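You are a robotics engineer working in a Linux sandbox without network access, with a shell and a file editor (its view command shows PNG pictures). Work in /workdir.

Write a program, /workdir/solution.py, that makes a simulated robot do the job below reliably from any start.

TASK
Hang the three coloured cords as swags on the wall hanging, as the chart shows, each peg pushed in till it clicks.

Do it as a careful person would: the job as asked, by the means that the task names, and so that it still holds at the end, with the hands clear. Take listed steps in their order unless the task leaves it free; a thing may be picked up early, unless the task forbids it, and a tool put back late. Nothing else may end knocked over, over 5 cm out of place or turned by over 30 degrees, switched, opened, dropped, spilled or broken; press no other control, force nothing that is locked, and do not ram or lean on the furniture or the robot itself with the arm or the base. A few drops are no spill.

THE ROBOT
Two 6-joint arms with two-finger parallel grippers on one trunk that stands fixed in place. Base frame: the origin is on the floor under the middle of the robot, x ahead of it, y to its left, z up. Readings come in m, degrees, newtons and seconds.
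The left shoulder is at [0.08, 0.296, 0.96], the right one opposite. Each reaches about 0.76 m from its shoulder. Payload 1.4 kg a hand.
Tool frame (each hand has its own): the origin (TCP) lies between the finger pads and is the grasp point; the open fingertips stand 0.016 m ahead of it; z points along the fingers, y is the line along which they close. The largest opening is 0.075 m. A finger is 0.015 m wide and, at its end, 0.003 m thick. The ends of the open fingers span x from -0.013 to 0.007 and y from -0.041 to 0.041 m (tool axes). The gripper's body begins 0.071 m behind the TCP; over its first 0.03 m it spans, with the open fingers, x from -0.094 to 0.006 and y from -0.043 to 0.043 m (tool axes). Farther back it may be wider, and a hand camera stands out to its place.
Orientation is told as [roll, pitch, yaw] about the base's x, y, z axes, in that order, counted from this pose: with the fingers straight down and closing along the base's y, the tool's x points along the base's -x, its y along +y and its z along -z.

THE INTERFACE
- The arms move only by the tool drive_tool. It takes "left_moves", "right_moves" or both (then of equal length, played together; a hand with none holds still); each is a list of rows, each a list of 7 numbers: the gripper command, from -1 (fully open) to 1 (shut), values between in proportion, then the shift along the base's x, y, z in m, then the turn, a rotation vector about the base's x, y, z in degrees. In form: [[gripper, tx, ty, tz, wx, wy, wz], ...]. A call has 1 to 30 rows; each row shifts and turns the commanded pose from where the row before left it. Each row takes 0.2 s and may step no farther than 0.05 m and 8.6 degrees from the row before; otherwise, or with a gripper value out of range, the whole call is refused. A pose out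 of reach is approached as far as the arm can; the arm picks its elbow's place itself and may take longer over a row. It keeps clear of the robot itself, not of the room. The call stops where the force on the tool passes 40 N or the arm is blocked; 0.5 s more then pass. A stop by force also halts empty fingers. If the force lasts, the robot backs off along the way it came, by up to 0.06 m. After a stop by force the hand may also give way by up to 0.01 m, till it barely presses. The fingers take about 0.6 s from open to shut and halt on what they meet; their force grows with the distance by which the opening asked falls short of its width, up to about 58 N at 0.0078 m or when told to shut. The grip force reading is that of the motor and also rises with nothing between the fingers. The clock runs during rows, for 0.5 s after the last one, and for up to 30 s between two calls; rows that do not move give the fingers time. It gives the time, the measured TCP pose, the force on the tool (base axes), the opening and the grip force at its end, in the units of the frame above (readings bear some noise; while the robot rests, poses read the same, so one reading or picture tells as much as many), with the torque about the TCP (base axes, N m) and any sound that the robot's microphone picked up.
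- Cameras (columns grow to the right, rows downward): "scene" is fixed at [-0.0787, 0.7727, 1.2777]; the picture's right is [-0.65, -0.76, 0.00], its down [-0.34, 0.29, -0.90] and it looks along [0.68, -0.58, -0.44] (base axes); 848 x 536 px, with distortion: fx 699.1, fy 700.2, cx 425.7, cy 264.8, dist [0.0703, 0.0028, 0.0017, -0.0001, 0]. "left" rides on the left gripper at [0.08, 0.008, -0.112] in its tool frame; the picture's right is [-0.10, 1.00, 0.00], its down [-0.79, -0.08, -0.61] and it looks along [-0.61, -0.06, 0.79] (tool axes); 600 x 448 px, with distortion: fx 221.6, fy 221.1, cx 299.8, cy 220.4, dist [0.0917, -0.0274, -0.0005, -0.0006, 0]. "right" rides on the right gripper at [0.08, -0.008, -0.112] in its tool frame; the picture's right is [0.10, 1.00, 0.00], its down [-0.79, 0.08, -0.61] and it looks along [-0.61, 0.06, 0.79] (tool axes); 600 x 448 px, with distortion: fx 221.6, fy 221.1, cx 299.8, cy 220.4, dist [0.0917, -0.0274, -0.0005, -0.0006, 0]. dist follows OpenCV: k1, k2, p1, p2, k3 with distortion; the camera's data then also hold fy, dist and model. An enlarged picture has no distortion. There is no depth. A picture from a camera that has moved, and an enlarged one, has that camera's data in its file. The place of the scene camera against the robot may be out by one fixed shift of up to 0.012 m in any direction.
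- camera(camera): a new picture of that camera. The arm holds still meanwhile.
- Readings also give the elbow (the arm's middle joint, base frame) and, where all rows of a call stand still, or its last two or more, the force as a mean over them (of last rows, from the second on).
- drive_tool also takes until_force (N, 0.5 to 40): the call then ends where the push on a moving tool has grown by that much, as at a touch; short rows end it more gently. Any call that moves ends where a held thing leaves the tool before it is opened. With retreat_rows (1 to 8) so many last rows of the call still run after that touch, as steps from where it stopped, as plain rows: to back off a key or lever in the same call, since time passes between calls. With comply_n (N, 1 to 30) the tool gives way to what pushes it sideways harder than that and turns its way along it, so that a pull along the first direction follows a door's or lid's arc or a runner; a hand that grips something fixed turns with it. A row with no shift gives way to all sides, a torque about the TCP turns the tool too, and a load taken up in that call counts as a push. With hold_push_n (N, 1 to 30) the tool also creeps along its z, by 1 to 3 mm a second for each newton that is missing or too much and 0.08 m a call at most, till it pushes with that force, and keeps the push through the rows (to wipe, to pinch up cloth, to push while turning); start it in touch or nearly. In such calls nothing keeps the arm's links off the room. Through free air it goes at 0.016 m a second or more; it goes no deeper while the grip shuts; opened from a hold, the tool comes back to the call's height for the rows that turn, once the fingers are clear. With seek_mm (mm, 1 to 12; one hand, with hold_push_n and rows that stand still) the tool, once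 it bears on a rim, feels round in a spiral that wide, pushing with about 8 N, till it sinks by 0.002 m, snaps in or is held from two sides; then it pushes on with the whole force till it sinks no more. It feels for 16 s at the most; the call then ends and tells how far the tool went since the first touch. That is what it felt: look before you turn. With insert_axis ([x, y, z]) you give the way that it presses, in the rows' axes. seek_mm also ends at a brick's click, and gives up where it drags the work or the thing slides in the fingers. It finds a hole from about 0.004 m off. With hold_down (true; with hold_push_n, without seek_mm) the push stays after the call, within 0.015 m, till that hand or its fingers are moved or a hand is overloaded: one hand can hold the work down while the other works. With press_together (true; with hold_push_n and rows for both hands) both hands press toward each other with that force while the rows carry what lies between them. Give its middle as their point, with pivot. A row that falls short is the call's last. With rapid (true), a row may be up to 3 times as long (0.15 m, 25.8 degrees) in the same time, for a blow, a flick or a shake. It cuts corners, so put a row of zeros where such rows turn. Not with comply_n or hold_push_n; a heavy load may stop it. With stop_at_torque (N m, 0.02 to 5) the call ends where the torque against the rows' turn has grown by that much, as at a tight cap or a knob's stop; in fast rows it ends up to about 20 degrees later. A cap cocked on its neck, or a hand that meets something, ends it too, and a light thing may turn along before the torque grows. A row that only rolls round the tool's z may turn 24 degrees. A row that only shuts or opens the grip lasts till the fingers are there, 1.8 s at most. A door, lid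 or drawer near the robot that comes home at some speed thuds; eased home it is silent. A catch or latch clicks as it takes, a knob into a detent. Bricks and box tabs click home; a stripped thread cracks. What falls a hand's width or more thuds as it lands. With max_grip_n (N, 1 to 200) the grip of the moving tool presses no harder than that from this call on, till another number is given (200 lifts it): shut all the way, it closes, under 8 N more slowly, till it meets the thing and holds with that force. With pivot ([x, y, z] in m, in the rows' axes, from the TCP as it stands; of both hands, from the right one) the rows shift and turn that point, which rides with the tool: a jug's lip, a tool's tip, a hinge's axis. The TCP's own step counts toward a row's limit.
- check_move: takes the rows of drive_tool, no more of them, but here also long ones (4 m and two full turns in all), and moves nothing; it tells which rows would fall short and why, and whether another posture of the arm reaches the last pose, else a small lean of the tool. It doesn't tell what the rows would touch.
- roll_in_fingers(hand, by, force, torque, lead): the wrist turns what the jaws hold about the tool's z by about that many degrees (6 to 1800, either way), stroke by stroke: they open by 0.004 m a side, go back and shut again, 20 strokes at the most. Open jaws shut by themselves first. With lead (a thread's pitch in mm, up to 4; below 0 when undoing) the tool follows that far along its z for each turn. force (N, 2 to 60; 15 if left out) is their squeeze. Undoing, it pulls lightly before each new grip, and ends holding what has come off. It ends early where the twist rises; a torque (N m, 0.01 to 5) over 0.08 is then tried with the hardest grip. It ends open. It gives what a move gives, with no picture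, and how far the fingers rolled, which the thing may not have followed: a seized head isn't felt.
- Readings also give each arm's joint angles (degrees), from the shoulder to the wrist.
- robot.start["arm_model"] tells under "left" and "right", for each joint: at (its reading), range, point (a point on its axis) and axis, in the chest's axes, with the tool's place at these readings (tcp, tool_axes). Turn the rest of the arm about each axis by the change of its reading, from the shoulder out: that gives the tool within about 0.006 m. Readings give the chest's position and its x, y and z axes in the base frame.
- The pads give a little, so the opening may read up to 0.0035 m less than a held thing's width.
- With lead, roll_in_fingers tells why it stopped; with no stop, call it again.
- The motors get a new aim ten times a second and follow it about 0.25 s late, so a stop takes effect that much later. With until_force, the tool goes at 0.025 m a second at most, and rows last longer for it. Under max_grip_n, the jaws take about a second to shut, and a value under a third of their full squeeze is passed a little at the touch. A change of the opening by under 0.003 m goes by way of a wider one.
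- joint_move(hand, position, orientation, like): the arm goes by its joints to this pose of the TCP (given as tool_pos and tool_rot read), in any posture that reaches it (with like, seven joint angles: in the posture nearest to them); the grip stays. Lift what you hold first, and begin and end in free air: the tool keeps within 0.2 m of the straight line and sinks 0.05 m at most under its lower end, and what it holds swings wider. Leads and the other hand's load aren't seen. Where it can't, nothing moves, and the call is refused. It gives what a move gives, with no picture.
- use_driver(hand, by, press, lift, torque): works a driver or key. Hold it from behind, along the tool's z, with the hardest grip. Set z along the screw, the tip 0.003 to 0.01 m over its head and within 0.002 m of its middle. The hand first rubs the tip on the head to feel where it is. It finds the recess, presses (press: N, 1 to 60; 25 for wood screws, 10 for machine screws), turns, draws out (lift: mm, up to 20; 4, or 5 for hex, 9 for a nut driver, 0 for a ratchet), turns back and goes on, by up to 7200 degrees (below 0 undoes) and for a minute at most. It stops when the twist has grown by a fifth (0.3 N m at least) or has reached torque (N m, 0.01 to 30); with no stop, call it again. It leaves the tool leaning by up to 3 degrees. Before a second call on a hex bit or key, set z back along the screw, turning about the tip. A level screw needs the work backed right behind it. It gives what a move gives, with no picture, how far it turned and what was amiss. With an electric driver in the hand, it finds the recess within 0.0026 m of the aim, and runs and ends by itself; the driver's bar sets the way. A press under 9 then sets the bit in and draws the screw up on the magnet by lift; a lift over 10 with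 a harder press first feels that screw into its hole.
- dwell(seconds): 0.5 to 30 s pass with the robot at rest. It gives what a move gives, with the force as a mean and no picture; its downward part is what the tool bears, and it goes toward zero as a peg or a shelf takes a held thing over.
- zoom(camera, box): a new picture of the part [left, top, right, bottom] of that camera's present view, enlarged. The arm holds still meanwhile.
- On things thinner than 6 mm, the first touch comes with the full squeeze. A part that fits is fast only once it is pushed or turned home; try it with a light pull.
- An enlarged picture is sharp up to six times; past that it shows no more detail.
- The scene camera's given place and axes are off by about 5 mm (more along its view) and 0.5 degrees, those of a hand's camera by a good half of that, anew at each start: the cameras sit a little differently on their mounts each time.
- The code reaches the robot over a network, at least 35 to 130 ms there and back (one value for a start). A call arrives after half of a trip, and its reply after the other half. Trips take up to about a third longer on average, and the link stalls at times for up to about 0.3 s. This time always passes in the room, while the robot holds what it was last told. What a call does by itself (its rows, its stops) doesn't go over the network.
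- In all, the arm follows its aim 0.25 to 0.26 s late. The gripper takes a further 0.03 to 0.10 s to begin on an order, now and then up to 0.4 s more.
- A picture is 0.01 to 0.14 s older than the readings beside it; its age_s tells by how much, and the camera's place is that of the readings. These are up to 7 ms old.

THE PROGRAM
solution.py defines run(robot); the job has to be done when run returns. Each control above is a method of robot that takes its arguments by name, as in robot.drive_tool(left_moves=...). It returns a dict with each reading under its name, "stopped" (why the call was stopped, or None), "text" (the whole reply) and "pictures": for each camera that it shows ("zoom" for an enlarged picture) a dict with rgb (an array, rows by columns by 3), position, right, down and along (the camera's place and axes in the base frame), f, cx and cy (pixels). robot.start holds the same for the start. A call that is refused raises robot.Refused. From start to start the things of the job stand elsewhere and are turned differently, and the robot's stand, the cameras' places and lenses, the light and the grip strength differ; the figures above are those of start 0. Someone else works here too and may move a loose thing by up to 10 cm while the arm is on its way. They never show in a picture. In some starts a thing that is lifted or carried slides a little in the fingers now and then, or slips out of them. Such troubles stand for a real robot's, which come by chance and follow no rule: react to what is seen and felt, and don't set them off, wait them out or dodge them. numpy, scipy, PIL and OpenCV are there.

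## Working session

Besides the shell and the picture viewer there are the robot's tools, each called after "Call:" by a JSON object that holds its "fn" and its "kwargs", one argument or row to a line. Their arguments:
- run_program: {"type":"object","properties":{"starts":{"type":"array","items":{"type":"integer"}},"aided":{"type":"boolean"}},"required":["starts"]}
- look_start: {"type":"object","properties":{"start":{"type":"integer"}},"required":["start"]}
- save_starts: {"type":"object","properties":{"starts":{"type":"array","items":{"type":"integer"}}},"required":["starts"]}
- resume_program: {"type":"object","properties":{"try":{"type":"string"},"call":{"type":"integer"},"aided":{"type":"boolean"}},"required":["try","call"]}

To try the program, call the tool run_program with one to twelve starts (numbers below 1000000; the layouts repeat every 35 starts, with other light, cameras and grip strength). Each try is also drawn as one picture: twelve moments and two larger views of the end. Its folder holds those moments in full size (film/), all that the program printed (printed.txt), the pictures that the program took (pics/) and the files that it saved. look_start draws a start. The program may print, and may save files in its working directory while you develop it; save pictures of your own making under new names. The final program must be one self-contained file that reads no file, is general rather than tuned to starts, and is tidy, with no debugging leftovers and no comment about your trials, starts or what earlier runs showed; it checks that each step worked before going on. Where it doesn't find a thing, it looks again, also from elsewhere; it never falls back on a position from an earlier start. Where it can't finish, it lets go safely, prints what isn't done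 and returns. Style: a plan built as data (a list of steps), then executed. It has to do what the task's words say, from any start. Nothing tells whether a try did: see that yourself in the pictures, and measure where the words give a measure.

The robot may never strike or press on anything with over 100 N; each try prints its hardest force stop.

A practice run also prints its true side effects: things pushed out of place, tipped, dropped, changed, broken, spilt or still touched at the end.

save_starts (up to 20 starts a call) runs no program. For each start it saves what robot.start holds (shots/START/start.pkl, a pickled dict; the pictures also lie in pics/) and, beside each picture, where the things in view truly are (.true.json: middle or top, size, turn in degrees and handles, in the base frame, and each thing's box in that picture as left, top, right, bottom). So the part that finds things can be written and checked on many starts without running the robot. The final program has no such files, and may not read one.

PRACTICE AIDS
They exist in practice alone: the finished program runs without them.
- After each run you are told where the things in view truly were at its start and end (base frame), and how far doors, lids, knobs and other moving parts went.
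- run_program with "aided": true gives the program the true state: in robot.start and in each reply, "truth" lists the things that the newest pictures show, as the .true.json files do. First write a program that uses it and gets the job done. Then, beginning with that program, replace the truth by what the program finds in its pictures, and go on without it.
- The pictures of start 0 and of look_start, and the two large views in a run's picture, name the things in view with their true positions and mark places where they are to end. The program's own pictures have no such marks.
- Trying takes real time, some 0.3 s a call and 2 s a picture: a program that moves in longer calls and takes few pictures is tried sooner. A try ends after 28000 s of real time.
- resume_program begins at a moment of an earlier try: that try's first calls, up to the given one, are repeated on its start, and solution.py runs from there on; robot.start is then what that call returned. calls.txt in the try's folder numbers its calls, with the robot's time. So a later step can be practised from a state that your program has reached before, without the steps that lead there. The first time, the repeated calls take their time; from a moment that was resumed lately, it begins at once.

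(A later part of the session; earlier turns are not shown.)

Call:
{"fn": "run_program", "kwargs": {
  "starts": [863,810,820,737,754,738,743,762,764,759,1165,1200]
}}

```text
start 863: the program ran to its end; ended at 395 s after 263 calls; force stops 0; side effects: none; picture: runs/053_start863/film.png
truly, at the start (base frame, m): orange swag cord middle [0.523, 0.273, 0.725]; orange cord peg middle [0.585, 0.326, 0.73], turned -80.0 degrees; orange cord peg middle [0.6, 0.244, 0.73], turned -80.0 degrees; green swag cord middle [0.607, -0.338, 0.725]; green cord peg middle [0.687, -0.323, 0.73], turned -110.0 degrees; green cord peg middle [0.658, -0.402, 0.73], turned -110.0 degrees; yellow swag cord middle [0.469, -0.236, 0.731]; yellow cord peg middle [0.576, -0.196, 0.73], turned -126.0 degrees; yellow cord peg middle [0.495, -0.305, 0.73], turned -126.0 degrees; brown kit mailer left inner wall middle [0.455, -0.643, 0.721], turned to 0.0 degrees (shut 90.0, open 0.0); brown kit mailer left front ear middle [0.373, -0.716, 0.721], turned to -0.0 degrees (shut 90.0, open 0.0); brown kit mailer left wall top middle [0.455, -0.675, 0.721], turned to 0.0 degrees (shut 90.0, open 0.0); bead tin middle [0.535, -0.56, 0.73], turned -90.0 degrees; brown kit mailer left outer wall middle [0.455, -0.707, 0.721], turned to -0.0 degrees (shut 90.0, open 0.0)
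truly, at the end (base frame, m): orange swag cord middle [0.394, 0.05, 0.814]; orange cord peg middle [0.457, 0.114, 0.825], turned -90.0 degrees; green swag cord middle [0.397, -0.13, 0.806]; green cord peg middle [0.457, -0.062, 0.825], turned -90.0 degrees; green cord peg middle [0.457, -0.194, 0.825], turned -90.0 degrees; yellow swag cord middle [0.393, -0.035, 0.822]; yellow cord peg middle [0.457, -0.15, 0.825], turned 89.0 degrees; brown kit mailer left inner wall middle [0.455, -0.643, 0.721], turned to 0.0 degrees (shut 90.0, open 0.0); bead tin middle [0.535, -0.56, 0.73], turned -90.0 degrees; brown kit mailer left wall top middle [0.455, -0.675, 0.721], turned to 0.0 degrees (shut 90.0, open 0.0); brown kit mailer left front ear middle [0.373, -0.716, 0.721], turned to -0.0 degrees (shut 90.0, open 0.0); brown kit mailer left outer wall middle [0.455, -0.707, 0.721], turned to -0.0 degrees (shut 90.0, open 0.0)
truly, parts that move: brown kit mailer left inner wall turns from 90 (shut) to 0 (open) degrees: 0 at the start, 0 to 0 on the way, 0 at the end; brown kit mailer left front ear turns from 90 (shut) to 0 (open) degrees: -0 at the start, -0 to -0 on the way, -0 at the end; brown kit mailer left wall top turns from 90 (shut) to 0 (open) degrees: 0 at the start, 0 to 0 on the way, 0 at the end; brown kit mailer left outer wall turns from 90 (shut) to 0 (open) degrees: -0 at the start, -0 to -0 on the way, -0 at the end; brown kit mailer lid turns from 90 (shut) to 0 (open) degrees: -0 at the start, -0 to -0 on the way, -0 at the end
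All three swags hang, and every peg has clicked.

start 810: the program ran to its end; ended at 463 s after 320 calls; force stops 0; side effects: none; picture: runs/053_start810/film.png
truly, at the start (base frame, m): orange swag cord middle [0.362, 0.387, 0.725]; orange cord peg middle [0.444, 0.381, 0.73], turned -125.0 degrees; orange cord peg middle [0.395, 0.312, 0.73], turned -125.0 degrees; green swag cord middle [0.57, -0.127, 0.735]; green cord peg middle [0.629, -0.118, 0.73], turned -128.0 degrees; green cord peg middle [0.577, -0.184, 0.73], turned -128.0 degrees; yellow swag cord middle [0.418, -0.323, 0.724]; yellow cord peg middle [0.471, -0.225, 0.73], turned -66.0 degrees; yellow cord peg middle [0.526, -0.349, 0.73], turned -66.0 degrees; brown kit mailer left front ear middle [0.373, -0.616, 0.721], turned to -0.0 degrees (shut 90.0, open 0.0); brown kit mailer left inner wall middle [0.455, -0.543, 0.721], turned to 0.0 degrees (shut 90.0, open 0.0); brown kit mailer left wall top middle [0.455, -0.575, 0.721], turned to 0.0 degrees (shut 90.0, open 0.0); brown kit mailer left outer wall middle [0.455, -0.607, 0.721], turned to -0.0 degrees (shut 90.0, open 0.0); bead tin middle [0.535, -0.46, 0.73], turned -90.0 degrees; brown kit mailer front wall middle [0.372, -0.73, 0.721], turned to 0.0 degrees (shut 90.0, open 0.0); brown kit mailer left back ear middle [0.537, -0.616, 0.721], turned to 0.0 degrees (shut 90.0, open 0.0)
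truly, at the end (base frame, m): orange swag cord middle [0.395, 0.15, 0.81]; orange cord peg middle [0.457, 0.214, 0.825], turned -90.0 degrees; orange cord peg middle [0.457, 0.082, 0.825], turned -90.0 degrees; yellow swag cord middle [0.386, 0.058, 0.809]; yellow cord peg middle [0.457, 0.17, 0.825], turned -91.0 degrees; yellow cord peg middle [0.457, -0.05, 0.825], turned -90.0 degrees; brown kit mailer left front ear middle [0.373, -0.616, 0.721], turned to -0.0 degrees (shut 90.0, open 0.0); brown kit mailer left inner wall middle [0.455, -0.543, 0.721], turned to 0.0 degrees (shut 90.0, open 0.0); brown kit mailer left wall top middle [0.455, -0.575, 0.721], turned to 0.0 degrees (shut 90.0, open 0.0); brown kit mailer left outer wall middle [0.455, -0.607, 0.721], turned to -0.0 degrees (shut 90.0, open 0.0); bead tin middle [0.535, -0.46, 0.73], turned -90.0 degrees; brown kit mailer front wall middle [0.372, -0.73, 0.721], turned to 0.0 degrees (shut 90.0, open 0.0); brown kit mailer left back ear middle [0.537, -0.616, 0.721], turned to 0.0 degrees (shut 90.0, open 0.0); brown kit mailer middle [0.455, -0.73, 0.721], turned -90.0 degrees
truly, parts that move: brown kit mailer left front ear turns from 90 (shut) to 0 (open) degrees: -0 at the start, -0 to -0 on the way, -0 at the end; brown kit mailer left inner wall turns from 90 (shut) to 0 (open) degrees: 0 at the start, 0 to 0 on the way, 0 at the end; brown kit mailer left wall top turns from 90 (shut) to 0 (open) degrees: 0 at the start, 0 to 0 on the way, 0 at the end; brown kit mailer left outer wall turns from 90 (shut) to 0 (open) degrees: -0 at the start, -0 to -0 on the way, -0 at the end; brown kit mailer front wall turns from 90 (shut) to 0 (open) degrees: 0 at the start, 0 to 0 on the way,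 0 at the end; brown kit mailer left back ear turns from 90 (shut) to 0 (open) degrees: 0 at the start, 0 to 0 on the way, 0 at the end; brown kit mailer left lid wing turns from 90 (shut) to 0 (open) degrees: 0 at the start, 0 to 0 on the way, 0 at the end
All three swags hang, and every peg has clicked.

start 820: the program ran to its end; ended at 404 s after 272 calls; force stops 0; side effects: none; picture: runs/053_start820/film.png
truly, at the start (base frame, m): orange swag cord middle [0.515, 0.27, 0.725]; orange cord peg middle [0.577, 0.324, 0.73], turned -80.0 degrees; green swag cord middle [0.547, -0.221, 0.728]; green cord peg middle [0.599, -0.191, 0.73], turned -110.0 degrees; green cord peg middle [0.57, -0.27, 0.73], turned -110.0 degrees; yellow swag cord middle [0.422, -0.427, 0.724]; yellow cord peg middle [0.488, -0.338, 0.73], turned -74.0 degrees; yellow cord peg middle [0.526, -0.468, 0.73], turned -74.0 degrees
truly, at the end (base frame, m): orange swag cord middle [0.395, 0.05, 0.811]; orange cord peg middle [0.457, 0.114, 0.825], turned -90.0 degrees; orange cord peg middle [0.457, -0.018, 0.825], turned -90.0 degrees; green swag cord middle [0.418, -0.131, 0.825]; green cord peg middle [0.457, -0.062, 0.825], turned -90.0 degrees; green cord peg middle [0.457, -0.194, 0.825], turned -90.0 degrees; yellow swag cord middle [0.386, -0.042, 0.809]; yellow cord peg middle [0.457, 0.07, 0.825], turned -90.0 degrees; yellow cord peg middle [0.457, -0.15, 0.825], turned -90.0 degrees; brown kit mailer left inner wall middle [0.455, -0.643, 0.721], turned to 0.0 degrees (shut 90.0, open 0.0); brown kit mailer left front ear middle [0.373, -0.716, 0.721], turned to -0.0 degrees (shut 90.0, open 0.0); brown kit mailer left wall top middle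 [0.455, -0.675, 0.721], turned to 0.0 degrees (shut 90.0, open 0.0); bead tin middle [0.535, -0.56, 0.73], turned -90.0 degrees; brown kit mailer left outer wall middle [0.455, -0.707, 0.721], turned to -0.0 degrees (shut 90.0, open 0.0)
truly, parts that move: brown kit mailer left inner wall turns from 90 (shut) to 0 (open) degrees: 0 at the start, 0 to 0 on the way, 0 at the end; brown kit mailer left front ear turns from 90 (shut) to 0 (open) degrees: -0 at the start, -0 to -0 on the way, -0 at the end; brown kit mailer left wall top turns from 90 (shut) to 0 (open) degrees: 0 at the start, 0 to 0 on the way, 0 at the end; brown kit mailer left outer wall turns from 90 (shut) to 0 (open) degrees: -0 at the start, -0 to -0 on the way, -0 at the end; brown kit mailer left back ear turns from 90 (shut) to 0 (open) degrees: 0 at the start, 0 to 0 on the way, 0 at the end; brown kit mailer left lid wing turns from 90 (shut) to 0 (open) degrees: 0 at the start, 0 to 0 on the way, 0 at the end
All three swags hang, and every peg has clicked.

start 737: the program ran to its end; ended at 360 s after 250 calls; force stops 0; side effects: none; picture: runs/053_start737/film.png
truly, at the start (base frame, m): orange swag cord middle [0.418, 0.608, 0.725]; orange cord peg middle [0.497, 0.63, 0.73], turned -105.0 degrees; orange cord peg middle [0.475, 0.549, 0.73], turned -105.0 degrees; green swag cord middle [0.548, 0.0, 0.725]; green cord peg middle [0.594, 0.067, 0.73], turned -65.0 degrees; green cord peg middle [0.629, -0.009, 0.73], turned -65.0 degrees; yellow swag cord middle [0.378, -0.106, 0.724]; yellow cord peg middle [0.472, -0.045, 0.73], turned -95.0 degrees; yellow cord peg middle [0.46, -0.181, 0.73], turned -95.0 degrees; brown kit mailer left front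 ear middle [0.373, -0.416, 0.721], turned to -0.0 degrees (shut 90.0, open 0.0); brown kit mailer left wall top middle [0.455, -0.375, 0.721], turned to 0.0 degrees (shut 90.0, open 0.0); brown kit mailer left inner wall middle [0.455, -0.343, 0.721], turned to 0.0 degrees (shut 90.0, open 0.0); brown kit mailer left outer wall middle [0.455, -0.407, 0.721], turned to -0.0 degrees (shut 90.0, open 0.0); brown kit mailer front wall middle [0.372, -0.53, 0.721], turned to 0.0 degrees (shut 90.0, open 0.0); brown kit mailer middle [0.455, -0.53, 0.721], turned -90.0 degrees; brown kit mailer left back ear middle [0.537, -0.416, 0.721], turned to 0.0 degrees (shut 90.0, open 0.0)
truly, at the end (base frame, m): orange swag cord middle [0.395, 0.346, 0.811]; orange cord peg middle [0.457, 0.414, 0.825], turned -90.0 degrees; orange cord peg middle [0.457, 0.282, 0.825], turned -90.0 degrees; green swag cord middle [0.395, 0.17, 0.811]; green cord peg middle [0.457, 0.238, 0.825], turned -90.0 degrees; green cord peg middle [0.457, 0.106, 0.825], turned -90.0 degrees; yellow swag cord middle [0.385, 0.262, 0.811]; yellow cord peg middle [0.457, 0.37, 0.825], turned -90.0 degrees; yellow cord peg middle [0.457, 0.15, 0.825], turned -90.0 degrees; brown kit mailer front wall middle [0.372, -0.53, 0.721], turned to 0.0 degrees (shut 90.0, open 0.0); brown kit mailer left front ear middle [0.373, -0.416, 0.721], turned to -0.0 degrees (shut 90.0, open 0.0); brown kit mailer middle [0.455, -0.53, 0.721], turned -90.0 degrees; brown kit mailer right front ear middle [0.373, -0.644, 0.721], turned to -0.0 degrees (shut 90.0, open 0.0); brown kit mailer left outer wall middle [0.455, -0.407, 0.721], turned to -0.0 degrees (shut 90.0, open 0.0); brown kit mailer left wall top middle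 [0.455, -0.375, 0.721], turned to 0.0 degrees (shut 90.0, open 0.0); brown kit mailer left inner wall middle [0.455, -0.343, 0.721], turned to 0.0 degrees (shut 90.0, open 0.0)
truly, parts that move: brown kit mailer left front ear turns from 90 (shut) to 0 (open) degrees: -0 at the start, -0 to -0 on the way, -0 at the end; brown kit mailer left wall top turns from 90 (shut) to 0 (open) degrees: 0 at the start, 0 to 0 on the way, 0 at the end; brown kit mailer left inner wall turns from 90 (shut) to 0 (open) degrees: 0 at the start, 0 to 0 on the way, 0 at the end; brown kit mailer left outer wall turns from 90 (shut) to 0 (open) degrees: -0 at the start, -0 to -0 on the way, -0 at the end; brown kit mailer front wall turns from 90 (shut) to 0 (open) degrees: 0 at the start, 0 to 0 on the way, 0 at the end; brown kit mailer left back ear turns from 90 (shut) to 0 (open) degrees: 0 at the start, 0 to 0 on the way, 0 at the end; brown kit mailer right front ear turns from 90 (shut) to 0 (open) degrees: -0 at the start, -0 to -0 on the way, -0 at the end; brown kit mailer left lid wing turns from 90 (shut) to 0 (open) degrees: 0 at the start, 0 to 0 on the way, 0 at the end
All three swags hang, and every peg has clicked.

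start 754: the program ran to its end; ended at 430 s after 303 calls; force stops 0; side effects: none; picture: runs/053_start754/film.png
truly, at the start (base frame, m): orange swag cord middle [0.343, 0.448, 0.725]; orange cord peg middle [0.405, 0.501, 0.73], turned -81.0 degrees; orange cord peg middle [0.419, 0.418, 0.73], turned -81.0 degrees; green swag cord middle [0.539, -0.102, 0.725]; green cord peg middle [0.619, -0.105, 0.73], turned -122.0 degrees; green cord peg middle [0.575, -0.176, 0.73], turned -122.0 degrees; yellow swag cord middle [0.416, -0.172, 0.724]; yellow cord peg middle [0.496, -0.095, 0.73], turned -84.0 degrees; yellow cord peg middle [0.511, -0.231, 0.73], turned -84.0 degrees; brown kit mailer left front ear middle [0.373, -0.466, 0.721], turned to -0.0 degrees (shut 90.0, open 0.0); brown kit mailer left wall top middle [0.455, -0.425, 0.721], turned to 0.0 degrees (shut 90.0, open 0.0); brown kit mailer left inner wall middle [0.455, -0.393, 0.721], turned to 0.0 degrees (shut 90.0, open 0.0); brown kit mailer left outer wall middle [0.455, -0.457, 0.721], turned to -0.0 degrees (shut 90.0, open 0.0); brown kit mailer front wall middle [0.372, -0.58, 0.721], turned to 0.0 degrees (shut 90.0, open 0.0); brown kit mailer middle [0.455, -0.58, 0.721], turned -90.0 degrees; brown kit mailer left back ear middle [0.537, -0.466, 0.721], turned to 0.0 degrees (shut 90.0, open 0.0)
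truly, at the end (base frame, m): orange swag cord middle [0.394, 0.3, 0.812]; orange cord peg middle [0.457, 0.364, 0.825], turned -90.0 degrees; orange cord peg middle [0.457, 0.232, 0.825], turned -90.0 degrees; green swag cord middle [0.395, 0.122, 0.811]; green cord peg middle [0.457, 0.188, 0.825], turned -90.0 degrees; green cord peg middle [0.457, 0.056, 0.825], turned -90.0 degrees; yellow swag cord middle [0.385, 0.212, 0.811]; yellow cord peg middle [0.457, 0.32, 0.825], turned -90.0 degrees; yellow cord peg middle [0.457, 0.1, 0.825], turned -90.0 degrees; brown kit mailer left front ear middle [0.373, -0.466, 0.721], turned to -0.0 degrees (shut 90.0, open 0.0); brown kit mailer front wall middle [0.372, -0.58, 0.721], turned to 0.0 degrees (shut 90.0, open 0.0); brown kit mailer left outer wall middle [0.455, -0.457, 0.721], turned to -0.0 degrees (shut 90.0, open 0.0); brown kit mailer left wall top middle [0.455, -0.425, 0.721], turned to 0.0 degrees (shut 90.0, open 0.0); brown kit mailer middle [0.455, -0.58, 0.721], turned -90.0 degrees; brown kit mailer left inner wall middle [0.455, -0.393, 0.721], turned to 0.0 degrees (shut 90.0, open 0.0); brown kit mailer right front ear middle [0.373, -0.694, 0.721], turned to -0.0 degrees (shut 90.0, open 0.0)
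truly, parts that move: brown kit mailer left front ear turns from 90 (shut) to 0 (open) degrees: -0 at the start, -0 to -0 on the way, -0 at the end; brown kit mailer left wall top turns from 90 (shut) to 0 (open) degrees: 0 at the start, 0 to 0 on the way, 0 at the end; brown kit mailer left inner wall turns from 90 (shut) to 0 (open) degrees: 0 at the start, 0 to 0 on the way, 0 at the end; brown kit mailer left outer wall turns from 90 (shut) to 0 (open) degrees: -0 at the start, -0 to -0 on the way, -0 at the end; brown kit mailer front wall turns from 90 (shut) to 0 (open) degrees: 0 at the start, 0 to 0 on the way, 0 at the end; brown kit mailer left back ear turns from 90 (shut) to 0 (open) degrees: 0 at the start, 0 to 0 on the way, 0 at the end; brown kit mailer right front ear turns from 90 (shut) to 0 (open) degrees: -0 at the start, -0 to -0 on the way, -0 at the end; brown kit mailer left lid wing turns from 90 (shut) to 0 (open) degrees: 0 at the start, 0 to 0 on the way, 0 at the end
All three swags hang, and every peg has clicked.

start 738: the program ran to its end; ended at 402 s after 268 calls; force stops 0; side effects: none; picture: runs/053_start738/film.png
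truly, at the start (base frame, m): orange swag cord middle [0.515, 0.31, 0.731]; orange cord peg middle [0.592, 0.335, 0.73], turned -102.0 degrees; orange cord peg middle [0.574, 0.253, 0.73], turned -102.0 degrees; green swag cord middle [0.543, -0.207, 0.725]; green cord peg middle [0.612, -0.163, 0.73], turned -88.0 degrees; green cord peg middle [0.615, -0.247, 0.73], turned -88.0 degrees; yellow swag cord middle [0.35, -0.253, 0.724]; yellow cord peg middle [0.461, -0.252, 0.73], turned -127.0 degrees; yellow cord peg middle [0.379, -0.361, 0.73], turned -127.0 degrees; brown kit mailer left front ear middle [0.373, -0.616, 0.721], turned to -0.0 degrees (shut 90.0, open 0.0); brown kit mailer left inner wall middle [0.455, -0.543, 0.721], turned to 0.0 degrees (shut 90.0, open 0.0); brown kit mailer left wall top middle [0.455, -0.575, 0.721], turned to 0.0 degrees (shut 90.0, open 0.0); brown kit mailer left outer wall middle [0.455, -0.607, 0.721], turned to -0.0 degrees (shut 90.0, open 0.0); bead tin middle [0.535, -0.46, 0.73], turned -90.0 degrees; brown kit mailer front wall middle [0.372, -0.73, 0.721], turned to 0.0 degrees (shut 90.0, open 0.0); brown kit mailer left back ear middle [0.537, -0.616, 0.721], turned to 0.0 degrees (shut 90.0, open 0.0)
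truly, at the end (base frame, m): orange swag cord middle [0.395, 0.148, 0.813]; orange cord peg middle [0.457, 0.214, 0.825], turned -90.0 degrees; orange cord peg middle [0.457, 0.082, 0.825], turned -90.0 degrees; green swag cord middle [0.394, -0.03, 0.812]; green cord peg middle [0.457, 0.038, 0.825], turned -90.0 degrees; green cord peg middle [0.457, -0.094, 0.825], turned -90.0 degrees; yellow swag cord middle [0.384, 0.06, 0.813]; yellow cord peg middle [0.457, 0.17, 0.825], turned -90.0 degrees; yellow cord peg middle [0.457, -0.05, 0.825], turned -90.0 degrees; brown kit mailer left front ear middle [0.373, -0.616, 0.721], turned to -0.0 degrees (shut 90.0, open 0.0); brown kit mailer left inner wall middle [0.455, -0.543, 0.721], turned to 0.0 degrees (shut 90.0, open 0.0); brown kit mailer left wall top middle [0.455, -0.575, 0.721], turned to 0.0 degrees (shut 90.0, open 0.0); brown kit mailer left outer wall middle [0.455, -0.607, 0.721], turned to -0.0 degrees (shut 90.0, open 0.0); bead tin middle [0.535, -0.46, 0.73], turned -90.0 degrees; brown kit mailer front wall middle [0.372, -0.73, 0.721], turned to 0.0 degrees (shut 90.0, open 0.0); brown kit mailer left back ear middle [0.537, -0.616, 0.721], turned to 0.0 degrees (shut 90.0, open 0.0)
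truly, parts that move: brown kit mailer left front ear turns from 90 (shut) to 0 (open) degrees: -0 at the start, -0 to -0 on the way, -0 at the end; brown kit mailer left inner wall turns from 90 (shut) to 0 (open) degrees: 0 at the start, 0 to 0 on the way, 0 at the end; brown kit mailer left wall top turns from 90 (shut) to 0 (open) degrees: 0 at the start, 0 to 0 on the way, 0 at the end; brown kit mailer left outer wall turns from 90 (shut) to 0 (open) degrees: -0 at the start, -0 to -0 on the way, -0 at the end; brown kit mailer front wall turns from 90 (shut) to 0 (open) degrees: 0 at the start, 0 to 0 on the way, 0 at the end; brown kit mailer left back ear turns from 90 (shut) to 0 (open) degrees: 0 at the start, 0 to 0 on the way, 0 at the end; brown kit mailer left lid wing turns from 90 (shut) to 0 (open) degrees: 0 at the start, 0 to 0 on the way, 0 at the end
All three swags hang, and every peg has clicked.

start 743: the program ran to its end; ended at 376 s after 256 calls; force stops 0; side effects: none; picture: runs/053_start743/film.png
truly, at the start (base frame, m): orange swag cord middle [0.349, 0.456, 0.725]; orange cord peg middle [0.384, 0.53, 0.73], turned -56.0 degrees; orange cord peg middle [0.431, 0.46, 0.73], turned -56.0 degrees; green swag cord middle [0.51, -0.226, 0.725]; green cord peg middle [0.559, -0.16, 0.73], turned -68.0 degrees; green cord peg middle [0.591, -0.238, 0.73], turned -68.0 degrees; yellow swag cord middle [0.304, -0.046, 0.723]; yellow cord peg middle [0.404, 0.002, 0.73], turned -102.0 degrees; yellow cord peg middle [0.376, -0.131, 0.73], turned -102.0 degrees; brown kit mailer left front ear middle [0.373, -0.516, 0.721], turned to -0.0 degrees (shut 90.0, open 0.0); brown kit mailer left inner wall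 middle [0.455, -0.443, 0.721], turned to 0.0 degrees (shut 90.0, open 0.0); brown kit mailer left wall top middle [0.455, -0.475, 0.721], turned to 0.0 degrees (shut 90.0, open 0.0); brown kit mailer left outer wall middle [0.455, -0.507, 0.721], turned to -0.0 degrees (shut 90.0, open 0.0); brown kit mailer front wall middle [0.372, -0.63, 0.721], turned to 0.0 degrees (shut 90.0, open 0.0); bead tin middle [0.535, -0.36, 0.73], turned -90.0 degrees; brown kit mailer left back ear middle [0.537, -0.516, 0.721], turned to 0.0 degrees (shut 90.0, open 0.0)
truly, at the end (base frame, m): orange swag cord middle [0.394, 0.25, 0.811]; orange cord peg middle [0.457, 0.314, 0.825], turned -90.0 degrees; orange cord peg middle [0.457, 0.182, 0.825], turned -90.0 degrees; green swag cord middle [0.395, 0.074, 0.811]; green cord peg middle [0.457, 0.138, 0.825], turned -90.0 degrees; green cord peg middle [0.457, 0.006, 0.825], turned -90.0 degrees; yellow swag cord middle [0.385, 0.158, 0.811]; yellow cord peg middle [0.457, 0.27, 0.825], turned -90.0 degrees; yellow cord peg middle [0.457, 0.05, 0.825], turned -90.0 degrees; brown kit mailer left front ear middle [0.373, -0.516, 0.721], turned to -0.0 degrees (shut 90.0, open 0.0); brown kit mailer front wall middle [0.372, -0.63, 0.721], turned to 0.0 degrees (shut 90.0, open 0.0); brown kit mailer left wall top middle [0.455, -0.475, 0.721], turned to 0.0 degrees (shut 90.0, open 0.0); brown kit mailer left outer wall middle [0.455, -0.507, 0.721], turned to -0.0 degrees (shut 90.0, open 0.0); brown kit mailer left inner wall middle [0.455, -0.443, 0.721], turned to 0.0 degrees (shut 90.0, open 0.0); brown kit mailer middle [0.455, -0.63, 0.721], turned -90.0 degrees; brown kit mailer left back ear middle [0.537, -0.516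, 0.721], turned to 0.0 degrees (shut 90.0, open 0.0)
truly, parts that move: brown kit mailer left front ear turns from 90 (shut) to 0 (open) degrees: -0 at the start, -0 to -0 on the way, -0 at the end; brown kit mailer left inner wall turns from 90 (shut) to 0 (open) degrees: 0 at the start, 0 to 0 on the way, 0 at the end; brown kit mailer left wall top turns from 90 (shut) to 0 (open) degrees: 0 at the start, 0 to 0 on the way, 0 at the end; brown kit mailer left outer wall turns from 90 (shut) to 0 (open) degrees: -0 at the start, -0 to -0 on the way, -0 at the end; brown kit mailer front wall turns from 90 (shut) to 0 (open) degrees: 0 at the start, 0 to 0 on the way, 0 at the end; brown kit mailer left back ear turns from 90 (shut) to 0 (open) degrees: 0 at the start, 0 to 0 on the way, 0 at the end
All three swags hang, and every peg has clicked.

start 762: the program ran to its end; ended at 520 s after 387 calls; force stops 0; side effects: none; picture: runs/053_start762/film.png
truly, at the start (base frame, m): orange swag cord middle [0.435, 0.485, 0.725]; orange cord peg middle [0.493, 0.543, 0.73], turned -76.0 degrees; orange cord peg middle [0.514, 0.462, 0.73], turned -76.0 degrees; green swag cord middle [0.655, -0.023, 0.725]; green cord peg middle [0.718, 0.029, 0.73], turned -82.0 degrees; green cord peg middle [0.73, -0.054, 0.73], turned -82.0 degrees; yellow swag cord middle [0.428, -0.182, 0.724]; yellow cord peg middle [0.528, -0.134, 0.73], turned -102.0 degrees; yellow cord peg middle [0.5, -0.267, 0.73], turned -102.0 degrees; brown kit mailer left front ear middle [0.423, -0.516, 0.721], turned to -0.0 degrees (shut 90.0, open 0.0); brown kit mailer left inner wall middle [0.505, -0.443, 0.721], turned to 0.0 degrees (shut 90.0, open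 0.0); brown kit mailer left wall top middle [0.505, -0.475, 0.721], turned to 0.0 degrees (shut 90.0, open 0.0); brown kit mailer left outer wall middle [0.505, -0.507, 0.721], turned to -0.0 degrees (shut 90.0, open 0.0); brown kit mailer front wall middle [0.422, -0.63, 0.721], turned to 0.0 degrees (shut 90.0, open 0.0); bead tin middle [0.585, -0.36, 0.73], turned -90.0 degrees; brown kit mailer middle [0.505, -0.63, 0.721], turned -90.0 degrees
truly, at the end (base frame, m): orange swag cord middle [0.444, 0.25, 0.811]; orange cord peg middle [0.507, 0.314, 0.825], turned -90.0 degrees; orange cord peg middle [0.507, 0.182, 0.825], turned -90.0 degrees; green swag cord middle [0.445, 0.071, 0.811]; green cord peg middle [0.507, 0.138, 0.825], turned -90.0 degrees; green cord peg middle [0.507, 0.006, 0.825], turned -90.0 degrees; yellow swag cord middle [0.435, 0.162, 0.811]; yellow cord peg middle [0.507, 0.27, 0.825], turned -90.0 degrees; yellow cord peg middle [0.507, 0.05, 0.825], turned -90.0 degrees; brown kit mailer left front ear middle [0.423, -0.516, 0.721], turned to -0.0 degrees (shut 90.0, open 0.0); brown kit mailer front wall middle [0.422, -0.63, 0.721], turned to 0.0 degrees (shut 90.0, open 0.0); brown kit mailer left wall top middle [0.505, -0.475, 0.721], turned to 0.0 degrees (shut 90.0, open 0.0); brown kit mailer left outer wall middle [0.505, -0.507, 0.721], turned to -0.0 degrees (shut 90.0, open 0.0); brown kit mailer left inner wall middle [0.505, -0.443, 0.721], turned to 0.0 degrees (shut 90.0, open 0.0); brown kit mailer middle [0.505, -0.63, 0.721], turned -90.0 degrees; brown kit mailer right front ear middle [0.423, -0.744, 0.721], turned to -0.0 degrees (shut 90.0, open 0.0)
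truly, parts that move: brown kit mailer left front ear turns from 90 (shut) to 0 (open) degrees: -0 at the start, -0 to -0 on the way, -0 at the end; brown kit mailer left inner wall turns from 90 (shut) to 0 (open) degrees: 0 at the start, 0 to 0 on the way, 0 at the end; brown kit mailer left wall top turns from 90 (shut) to 0 (open) degrees: 0 at the start, 0 to 0 on the way, 0 at the end; brown kit mailer left outer wall turns from 90 (shut) to 0 (open) degrees: -0 at the start, -0 to -0 on the way, -0 at the end; brown kit mailer front wall turns from 90 (shut) to 0 (open) degrees: 0 at the start, 0 to 0 on the way, 0 at the end; brown kit mailer right front ear turns from 90 (shut) to 0 (open) degrees: -0 at the start, -0 to -0 on the way, -0 at the end; brown kit mailer left back ear turns from 90 (shut) to 0 (open) degrees: 0 at the start, 0 to 0 on the way, 0 at the end; brown kit mailer left lid wing turns from 90 (shut) to 0 (open) degrees: 0 at the start, 0 to 0 on the way, 0 at the end
hang the first end of the green cord: the green peg is no longer where it was seen
All three swags hang, and every peg has clicked.

start 764: the program ran to its end; ended at 377 s after 256 calls; force stops 0; side effects: none; picture: runs/053_start764/film.png
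truly, at the start (base frame, m): orange swag cord middle [0.54, 0.387, 0.725]; orange cord peg middle [0.616, 0.417, 0.73], turned -99.0 degrees; orange cord peg middle [0.603, 0.334, 0.73], turned -99.0 degrees; green swag cord middle [0.616, -0.177, 0.725]; green cord peg middle [0.697, -0.165, 0.73], turned -113.0 degrees; green cord peg middle [0.664, -0.243, 0.73], turned -113.0 degrees; yellow swag cord middle [0.326, -0.22, 0.724]; yellow cord peg middle [0.374, -0.12, 0.73], turned -63.0 degrees; yellow cord peg middle [0.436, -0.241, 0.73], turned -63.0 degrees; brown kit mailer left front ear middle [0.373, -0.566, 0.721], turned to -0.0 degrees (shut 90.0, open 0.0); brown kit mailer left inner wall middle [0.455, -0.493, 0.721], turned to 0.0 degrees (shut 90.0, open 0.0); brown kit mailer left wall top middle [0.455, -0.525, 0.721], turned to 0.0 degrees (shut 90.0, open 0.0); brown kit mailer left outer wall middle [0.455, -0.557, 0.721], turned to -0.0 degrees (shut 90.0, open 0.0); bead tin middle [0.535, -0.41, 0.73], turned -90.0 degrees; brown kit mailer front wall middle [0.372, -0.68, 0.721], turned to 0.0 degrees (shut 90.0, open 0.0); brown kit mailer left back ear middle [0.537, -0.566, 0.721], turned to 0.0 degrees (shut 90.0, open 0.0)
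truly, at the end (base frame, m): orange swag cord middle [0.395, 0.2, 0.811]; orange cord peg middle [0.457, 0.264, 0.825], turned -90.0 degrees; orange cord peg middle [0.457, 0.132, 0.825], turned -90.0 degrees; green swag cord middle [0.394, 0.02, 0.811]; green cord peg middle [0.457, 0.088, 0.825], turned -90.0 degrees; green cord peg middle [0.457, -0.044, 0.825], turned -90.0 degrees; yellow swag cord middle [0.385, 0.108, 0.811]; yellow cord peg middle [0.457, 0.22, 0.825], turned -90.0 degrees; yellow cord peg middle [0.457, 0.0, 0.825], turned -90.0 degrees; brown kit mailer left front ear middle [0.373, -0.566, 0.721], turned to -0.0 degrees (shut 90.0, open 0.0); brown kit mailer left inner wall middle [0.455, -0.493, 0.721], turned to 0.0 degrees (shut 90.0, open 0.0); brown kit mailer left wall top middle [0.455, -0.525, 0.721], turned to 0.0 degrees (shut 90.0, open 0.0); brown kit mailer left outer wall middle [0.455, -0.557, 0.721], turned to -0.0 degrees (shut 90.0, open 0.0); brown kit mailer front wall middle [0.372, -0.68, 0.721], turned to 0.0 degrees (shut 90.0, open 0.0); bead tin middle [0.535, -0.41, 0.73], turned -90.0 degrees; brown kit mailer left back ear middle [0.537, -0.566, 0.721], turned to 0.0 degrees (shut 90.0, open 0.0)
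truly, parts that move: brown kit mailer left front ear turns from 90 (shut) to 0 (open) degrees: -0 at the start, -0 to -0 on the way, -0 at the end; brown kit mailer left inner wall turns from 90 (shut) to 0 (open) degrees: 0 at the start, 0 to 0 on the way, 0 at the end; brown kit mailer left wall top turns from 90 (shut) to 0 (open) degrees: 0 at the start, 0 to 0 on the way, 0 at the end; brown kit mailer left outer wall turns from 90 (shut) to 0 (open) degrees: -0 at the start, -0 to -0 on the way, -0 at the end; brown kit mailer front wall turns from 90 (shut) to 0 (open) degrees: 0 at the start, 0 to 0 on the way, 0 at the end; brown kit mailer left back ear turns from 90 (shut) to 0 (open) degrees: 0 at the start, 0 to 0 on the way, 0 at the end; brown kit mailer left lid wing turns from 90 (shut) to 0 (open) degrees: 0 at the start, 0 to 0 on the way, 0 at the end
All three swags hang, and every peg has clicked.

start 759: the program ran to its end; ended at 373 s after 251 calls; force stops 0; side effects: none; picture: runs/053_start759/film.png
truly, at the start (base frame, m): orange swag cord middle [0.453, 0.476, 0.725]; orange cord peg middle [0.499, 0.544, 0.73], turned -65.0 degrees; orange cord peg middle [0.535, 0.468, 0.73], turned -65.0 degrees; green swag cord middle [0.591, -0.177, 0.725]; green cord peg middle [0.656, -0.226, 0.73], turned -96.0 degrees; yellow swag cord middle [0.406, -0.141, 0.724]; yellow cord peg middle [0.506, -0.092, 0.73], turned -101.0 degrees; yellow cord peg middle [0.479, -0.225, 0.73], turned -101.0 degrees; brown kit mailer left front ear middle [0.423, -0.516, 0.721], turned to -0.0 degrees (shut 90.0, open 0.0); brown kit mailer left inner wall middle [0.505, -0.443, 0.721], turned to 0.0 degrees (shut 90.0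, open 0.0); brown kit mailer left wall top middle [0.505, -0.475, 0.721], turned to 0.0 degrees (shut 90.0, open 0.0); brown kit mailer left outer wall middle [0.505, -0.507, 0.721], turned to -0.0 degrees (shut 90.0, open 0.0); brown kit mailer front wall middle [0.422, -0.63, 0.721], turned to 0.0 degrees (shut 90.0, open 0.0); bead tin middle [0.585, -0.36, 0.73], turned -90.0 degrees; brown kit mailer middle [0.505, -0.63, 0.721], turned -90.0 degrees; brown kit mailer left back ear middle [0.587, -0.516, 0.721], turned to 0.0 degrees (shut 90.0, open 0.0)
truly, at the end (base frame, m): orange swag cord middle [0.444, 0.25, 0.812]; orange cord peg middle [0.507, 0.314, 0.825], turned -90.0 degrees; orange cord peg middle [0.507, 0.182, 0.825], turned -90.0 degrees; green swag cord middle [0.444, 0.071, 0.811]; green cord peg middle [0.507, 0.138, 0.825], turned -89.0 degrees; green cord peg middle [0.507, 0.006, 0.825], turned -90.0 degrees; yellow swag cord middle [0.435, 0.162, 0.811]; yellow cord peg middle [0.507, 0.27, 0.825], turned -90.0 degrees; yellow cord peg middle [0.507, 0.05, 0.825], turned -90.0 degrees; brown kit mailer left front ear middle [0.423, -0.516, 0.721], turned to -0.0 degrees (shut 90.0, open 0.0); brown kit mailer front wall middle [0.422, -0.63, 0.721], turned to 0.0 degrees (shut 90.0, open 0.0); brown kit mailer left wall top middle [0.505, -0.475, 0.721], turned to 0.0 degrees (shut 90.0, open 0.0); brown kit mailer left inner wall middle [0.505, -0.443, 0.721], turned to 0.0 degrees (shut 90.0, open 0.0); brown kit mailer left outer wall middle [0.505, -0.507, 0.721], turned to -0.0 degrees (shut 90.0, open 0.0); brown kit mailer middle [0.505, -0.63, 0.721], turned -90.0 degrees; brown kit mailer right front ear middle [0.423,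 -0.744, 0.721], turned to -0.0 degrees (shut 90.0, open 0.0)
truly, parts that move: brown kit mailer left front ear turns from 90 (shut) to 0 (open) degrees: -0 at the start, -0 to -0 on the way, -0 at the end; brown kit mailer left inner wall turns from 90 (shut) to 0 (open) degrees: 0 at the start, 0 to 0 on the way, 0 at the end; brown kit mailer left wall top turns from 90 (shut) to 0 (open) degrees: 0 at the start, 0 to 0 on the way, 0 at the end; brown kit mailer left outer wall turns from 90 (shut) to 0 (open) degrees: -0 at the start, -0 to -0 on the way, -0 at the end; brown kit mailer front wall turns from 90 (shut) to 0 (open) degrees: 0 at the start, 0 to 0 on the way, 0 at the end; brown kit mailer left back ear turns from 90 (shut) to 0 (open) degrees: 0 at the start, 0 to 0 on the way, 0 at the end; brown kit mailer right front ear turns from 90 (shut) to 0 (open) degrees: -0 at the start, -0 to -0 on the way, -0 at the end; brown kit mailer left lid wing turns from 90 (shut) to 0 (open) degrees: 0 at the start, 0 to 0 on the way, 0 at the end
All three swags hang, and every peg has clicked.

start 1165: the program ran to its end; ended at 614 s after 410 calls; force stops 0; side effects: none; picture: runs/053_start1165/film.png
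truly, at the start (base frame, m): orange swag cord middle [0.124, 0.624, 0.725]; orange cord peg middle [0.094, 0.7, 0.73], turned -9.0 degrees; orange cord peg middle [0.177, 0.687, 0.73], turned -9.0 degrees; green swag cord middle [0.595, 0.215, 0.725]; green cord peg middle [0.651, 0.273, 0.73], turned -12.0 degrees; yellow swag cord middle [0.512, 0.109, 0.724]; yellow cord peg middle [0.472, 0.213, 0.73], turned -17.0 degrees; yellow cord peg middle [0.602, 0.173, 0.73], turned -17.0 degrees; brown kit mailer left front ear middle [0.735, -0.136, 0.721], turned to -0.0 degrees (shut 90.0, open 0.0)
truly, at the end (base frame, m): orange swag cord middle [0.211, 0.418, 0.811]; orange cord peg middle [0.207, 0.51, 0.825], turned -45.0 degrees; orange cord peg middle [0.3, 0.416, 0.825], turned -45.0 degrees; green swag cord middle [0.333, 0.298, 0.811]; green cord peg middle [0.331, 0.385, 0.825], turned -45.0 degrees; green cord peg middle [0.425, 0.292, 0.825], turned -45.0 degrees; yellow swag cord middle [0.264, 0.351, 0.812]; yellow cord peg middle [0.238, 0.479, 0.825], turned -45.0 degrees; yellow cord peg middle [0.394, 0.323, 0.825], turned -45.0 degrees; swag chart middle [0.508, 0.611, 0.822], turned -57.0 degrees
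truly, parts that move: brown kit mailer left front ear turns from 90 (shut) to 0 (open) degrees: -0 at the start, -0 to -0 on the way, -0 at the end; brown kit mailer left inner wall turns from 90 (shut) to 0 (open) degrees: 0 at the start, 0 to 0 on the way, 0 at the end; brown kit mailer left wall top turns from 90 (shut) to 0 (open) degrees: 0 at the start, 0 to 0 on the way, 0 at the end; brown kit mailer left back ear turns from 90 (shut) to 0 (open) degrees: 0 at the start, 0 to 0 on the way, 0 at the end; brown kit mailer left outer wall turns from 90 (shut) to 0 (open) degrees: -0 at the start, -0 to -0 on the way, -0 at the end; brown kit mailer left lid wing turns from 90 (shut) to 0 (open) degrees: 0 at the start, 0 to 0 on the way, 0 at the end
All three swags hang, and every peg has clicked.

start 1200: the program ran to its end; ended at 580 s after 408 calls; force stops 0; side effects: none; picture: runs/053_start1200/film.png
truly, at the start (base frame, m): orange swag cord middle [0.124, 0.624, 0.725]; orange cord peg middle [0.094, 0.7, 0.73], turned -9.0 degrees; orange cord peg middle [0.177, 0.687, 0.73], turned -9.0 degrees; green swag cord middle [0.595, 0.215, 0.725]; green cord peg middle [0.651, 0.273, 0.73], turned -12.0 degrees; yellow swag cord middle [0.512, 0.109, 0.724]; yellow cord peg middle [0.472, 0.213, 0.73], turned -17.0 degrees; yellow cord peg middle [0.602, 0.173, 0.73], turned -17.0 degrees; brown kit mailer left front ear middle [0.735, -0.136, 0.721], turned to -0.0 degrees (shut 90.0, open 0.0)
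truly, at the end (base frame, m): orange swag cord middle [0.211, 0.417, 0.812]; orange cord peg middle [0.207, 0.51, 0.825], turned -45.0 degrees; orange cord peg middle [0.3, 0.416, 0.825], turned -45.0 degrees; green swag cord middle [0.332, 0.298, 0.812]; green cord peg middle [0.332, 0.385, 0.825], turned -45.0 degrees; green cord peg middle [0.425, 0.292, 0.825], turned -45.0 degrees; yellow swag cord middle [0.264, 0.351, 0.813]; yellow cord peg middle [0.238, 0.479, 0.825], turned -45.0 degrees; yellow cord peg middle [0.394, 0.323, 0.825], turned -45.0 degrees; swag chart middle [0.508, 0.611, 0.822], turned -57.0 degrees
truly, parts that move: brown kit mailer left front ear turns from 90 (shut) to 0 (open) degrees: -0 at the start, -0 to -0 on the way, -0 at the end; brown kit mailer left inner wall turns from 90 (shut) to 0 (open) degrees: 0 at the start, 0 to 0 on the way, 0 at the end; brown kit mailer left wall top turns from 90 (shut) to 0 (open) degrees: 0 at the start, 0 to 0 on the way, 0 at the end; brown kit mailer left outer wall turns from 90 (shut) to 0 (open) degrees: -0 at the start, -0 to -0 on the way, -0 at the end; brown kit mailer left back ear turns from 90 (shut) to 0 (open) degrees: 0 at the start, 0 to 0 on the way, 0 at the end
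All three swags hang, and every peg has clicked.
```

View /workdir/runs/053_start863/film.png

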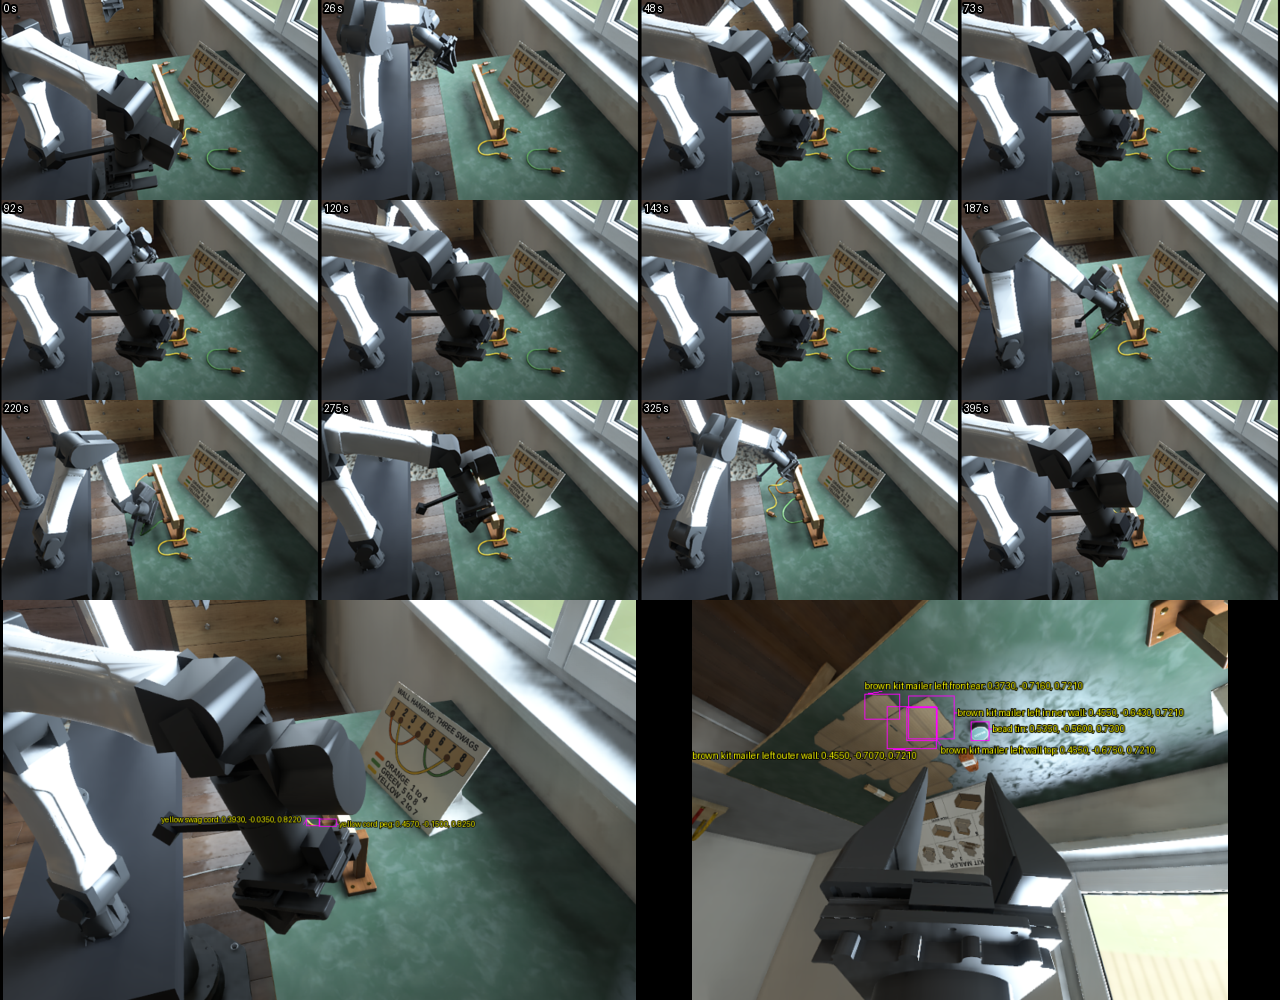

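View /workdir/runs/053_start810/film.png

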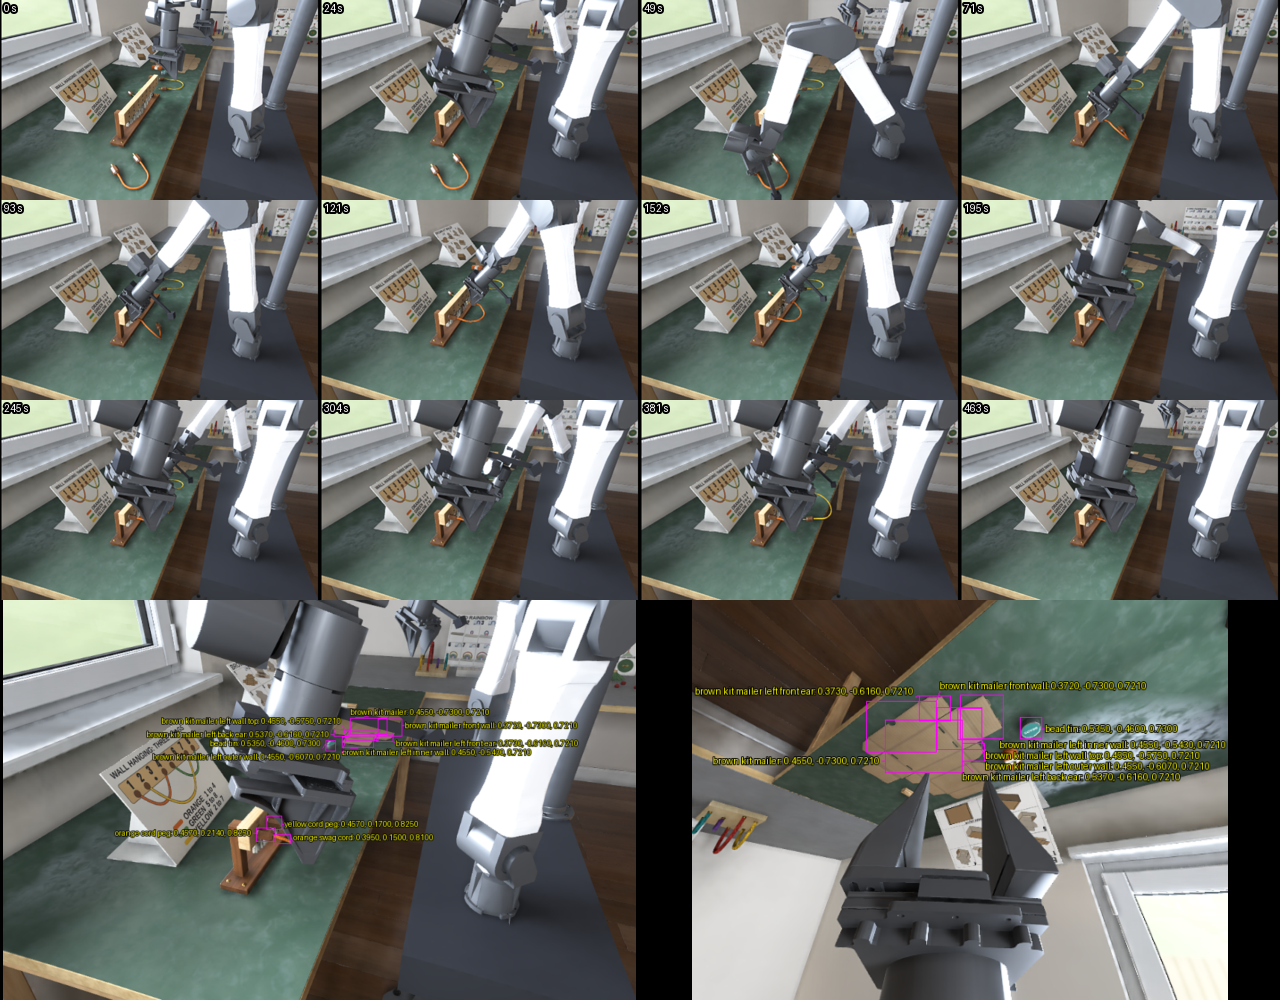

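```bash
cd /workdir && cp solution.py safe_053.py && ls runs/053_start863 runs/053_start863/film && ls runs/053_start863/pics | tail -8 && ls runs/053_start810/pics | tail -8; for d in runs/053_*; do echo $d $(grep -ci click $d/calls.txt); done; head -c 600 runs/053_start863/calls.txt
```

```text
runs/053_start863:
calls.txt
film
film.png
pics
printed.txt
solution.py

runs/053_start863/film:
00_0s.png
01_26s.png
02_48s.png
03_73s.png
04_92s.png
05_120s.png
06_143s.png
07_187s.png
08_220s.png
09_275s.png
10_325s.png
11_395s.png
297_zoom.json
297_zoom.png
298_zoom.json
298_zoom.png
299_zoom.json
299_zoom.png
300_zoom.json
300_zoom.png
359_zoom.json
359_zoom.png
360_zoom.json
360_zoom.png
361_zoom.json
361_zoom.png
362_zoom.json
362_zoom.png
runs/053_start1165 0
runs/053_start1200 0
runs/053_start737 0
runs/053_start738 0
runs/053_start743 0
runs/053_start754 0
runs/053_start759 0
runs/053_start762 0
runs/053_start764 0
runs/053_start810 0
runs/053_start820 0
runs/053_start863 0
1 2.2 s drive_tool
2 4.4 s drive_tool
3 4.4 s zoom
4 7.1 s drive_tool
5 7.1 s zoom
6 8.9 s drive_tool
7 8.9 s zoom
8 11.0 s drive_tool
9 11.1 s zoom
10 13.8 s drive_tool
11 13.8 s zoom
12 17.6 s drive_tool
13 21.0 s drive_tool
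14 21.0 s zoom
15 23.2 s drive_tool
16 23.2 s zoom
17 26.0 s drive_tool
18 26.1 s zoom
19 30.0 s drive_tool
20 30.0 s zoom
21 34.9 s drive_tool
22 37.3 s drive_tool
23 37.4 s zoom
24 37.7 s zoom
25 38.0 s zoom
26 43.4 s drive_tool
27 43.5 s zoom
28 45.3 s drive_tool
29 47.2 s drive_tool
30 48.4 s drive_tool
31 48.4 s zoom
32 49.6 s drive_tool
33 51.2 s drive_tool
34 51.2
```

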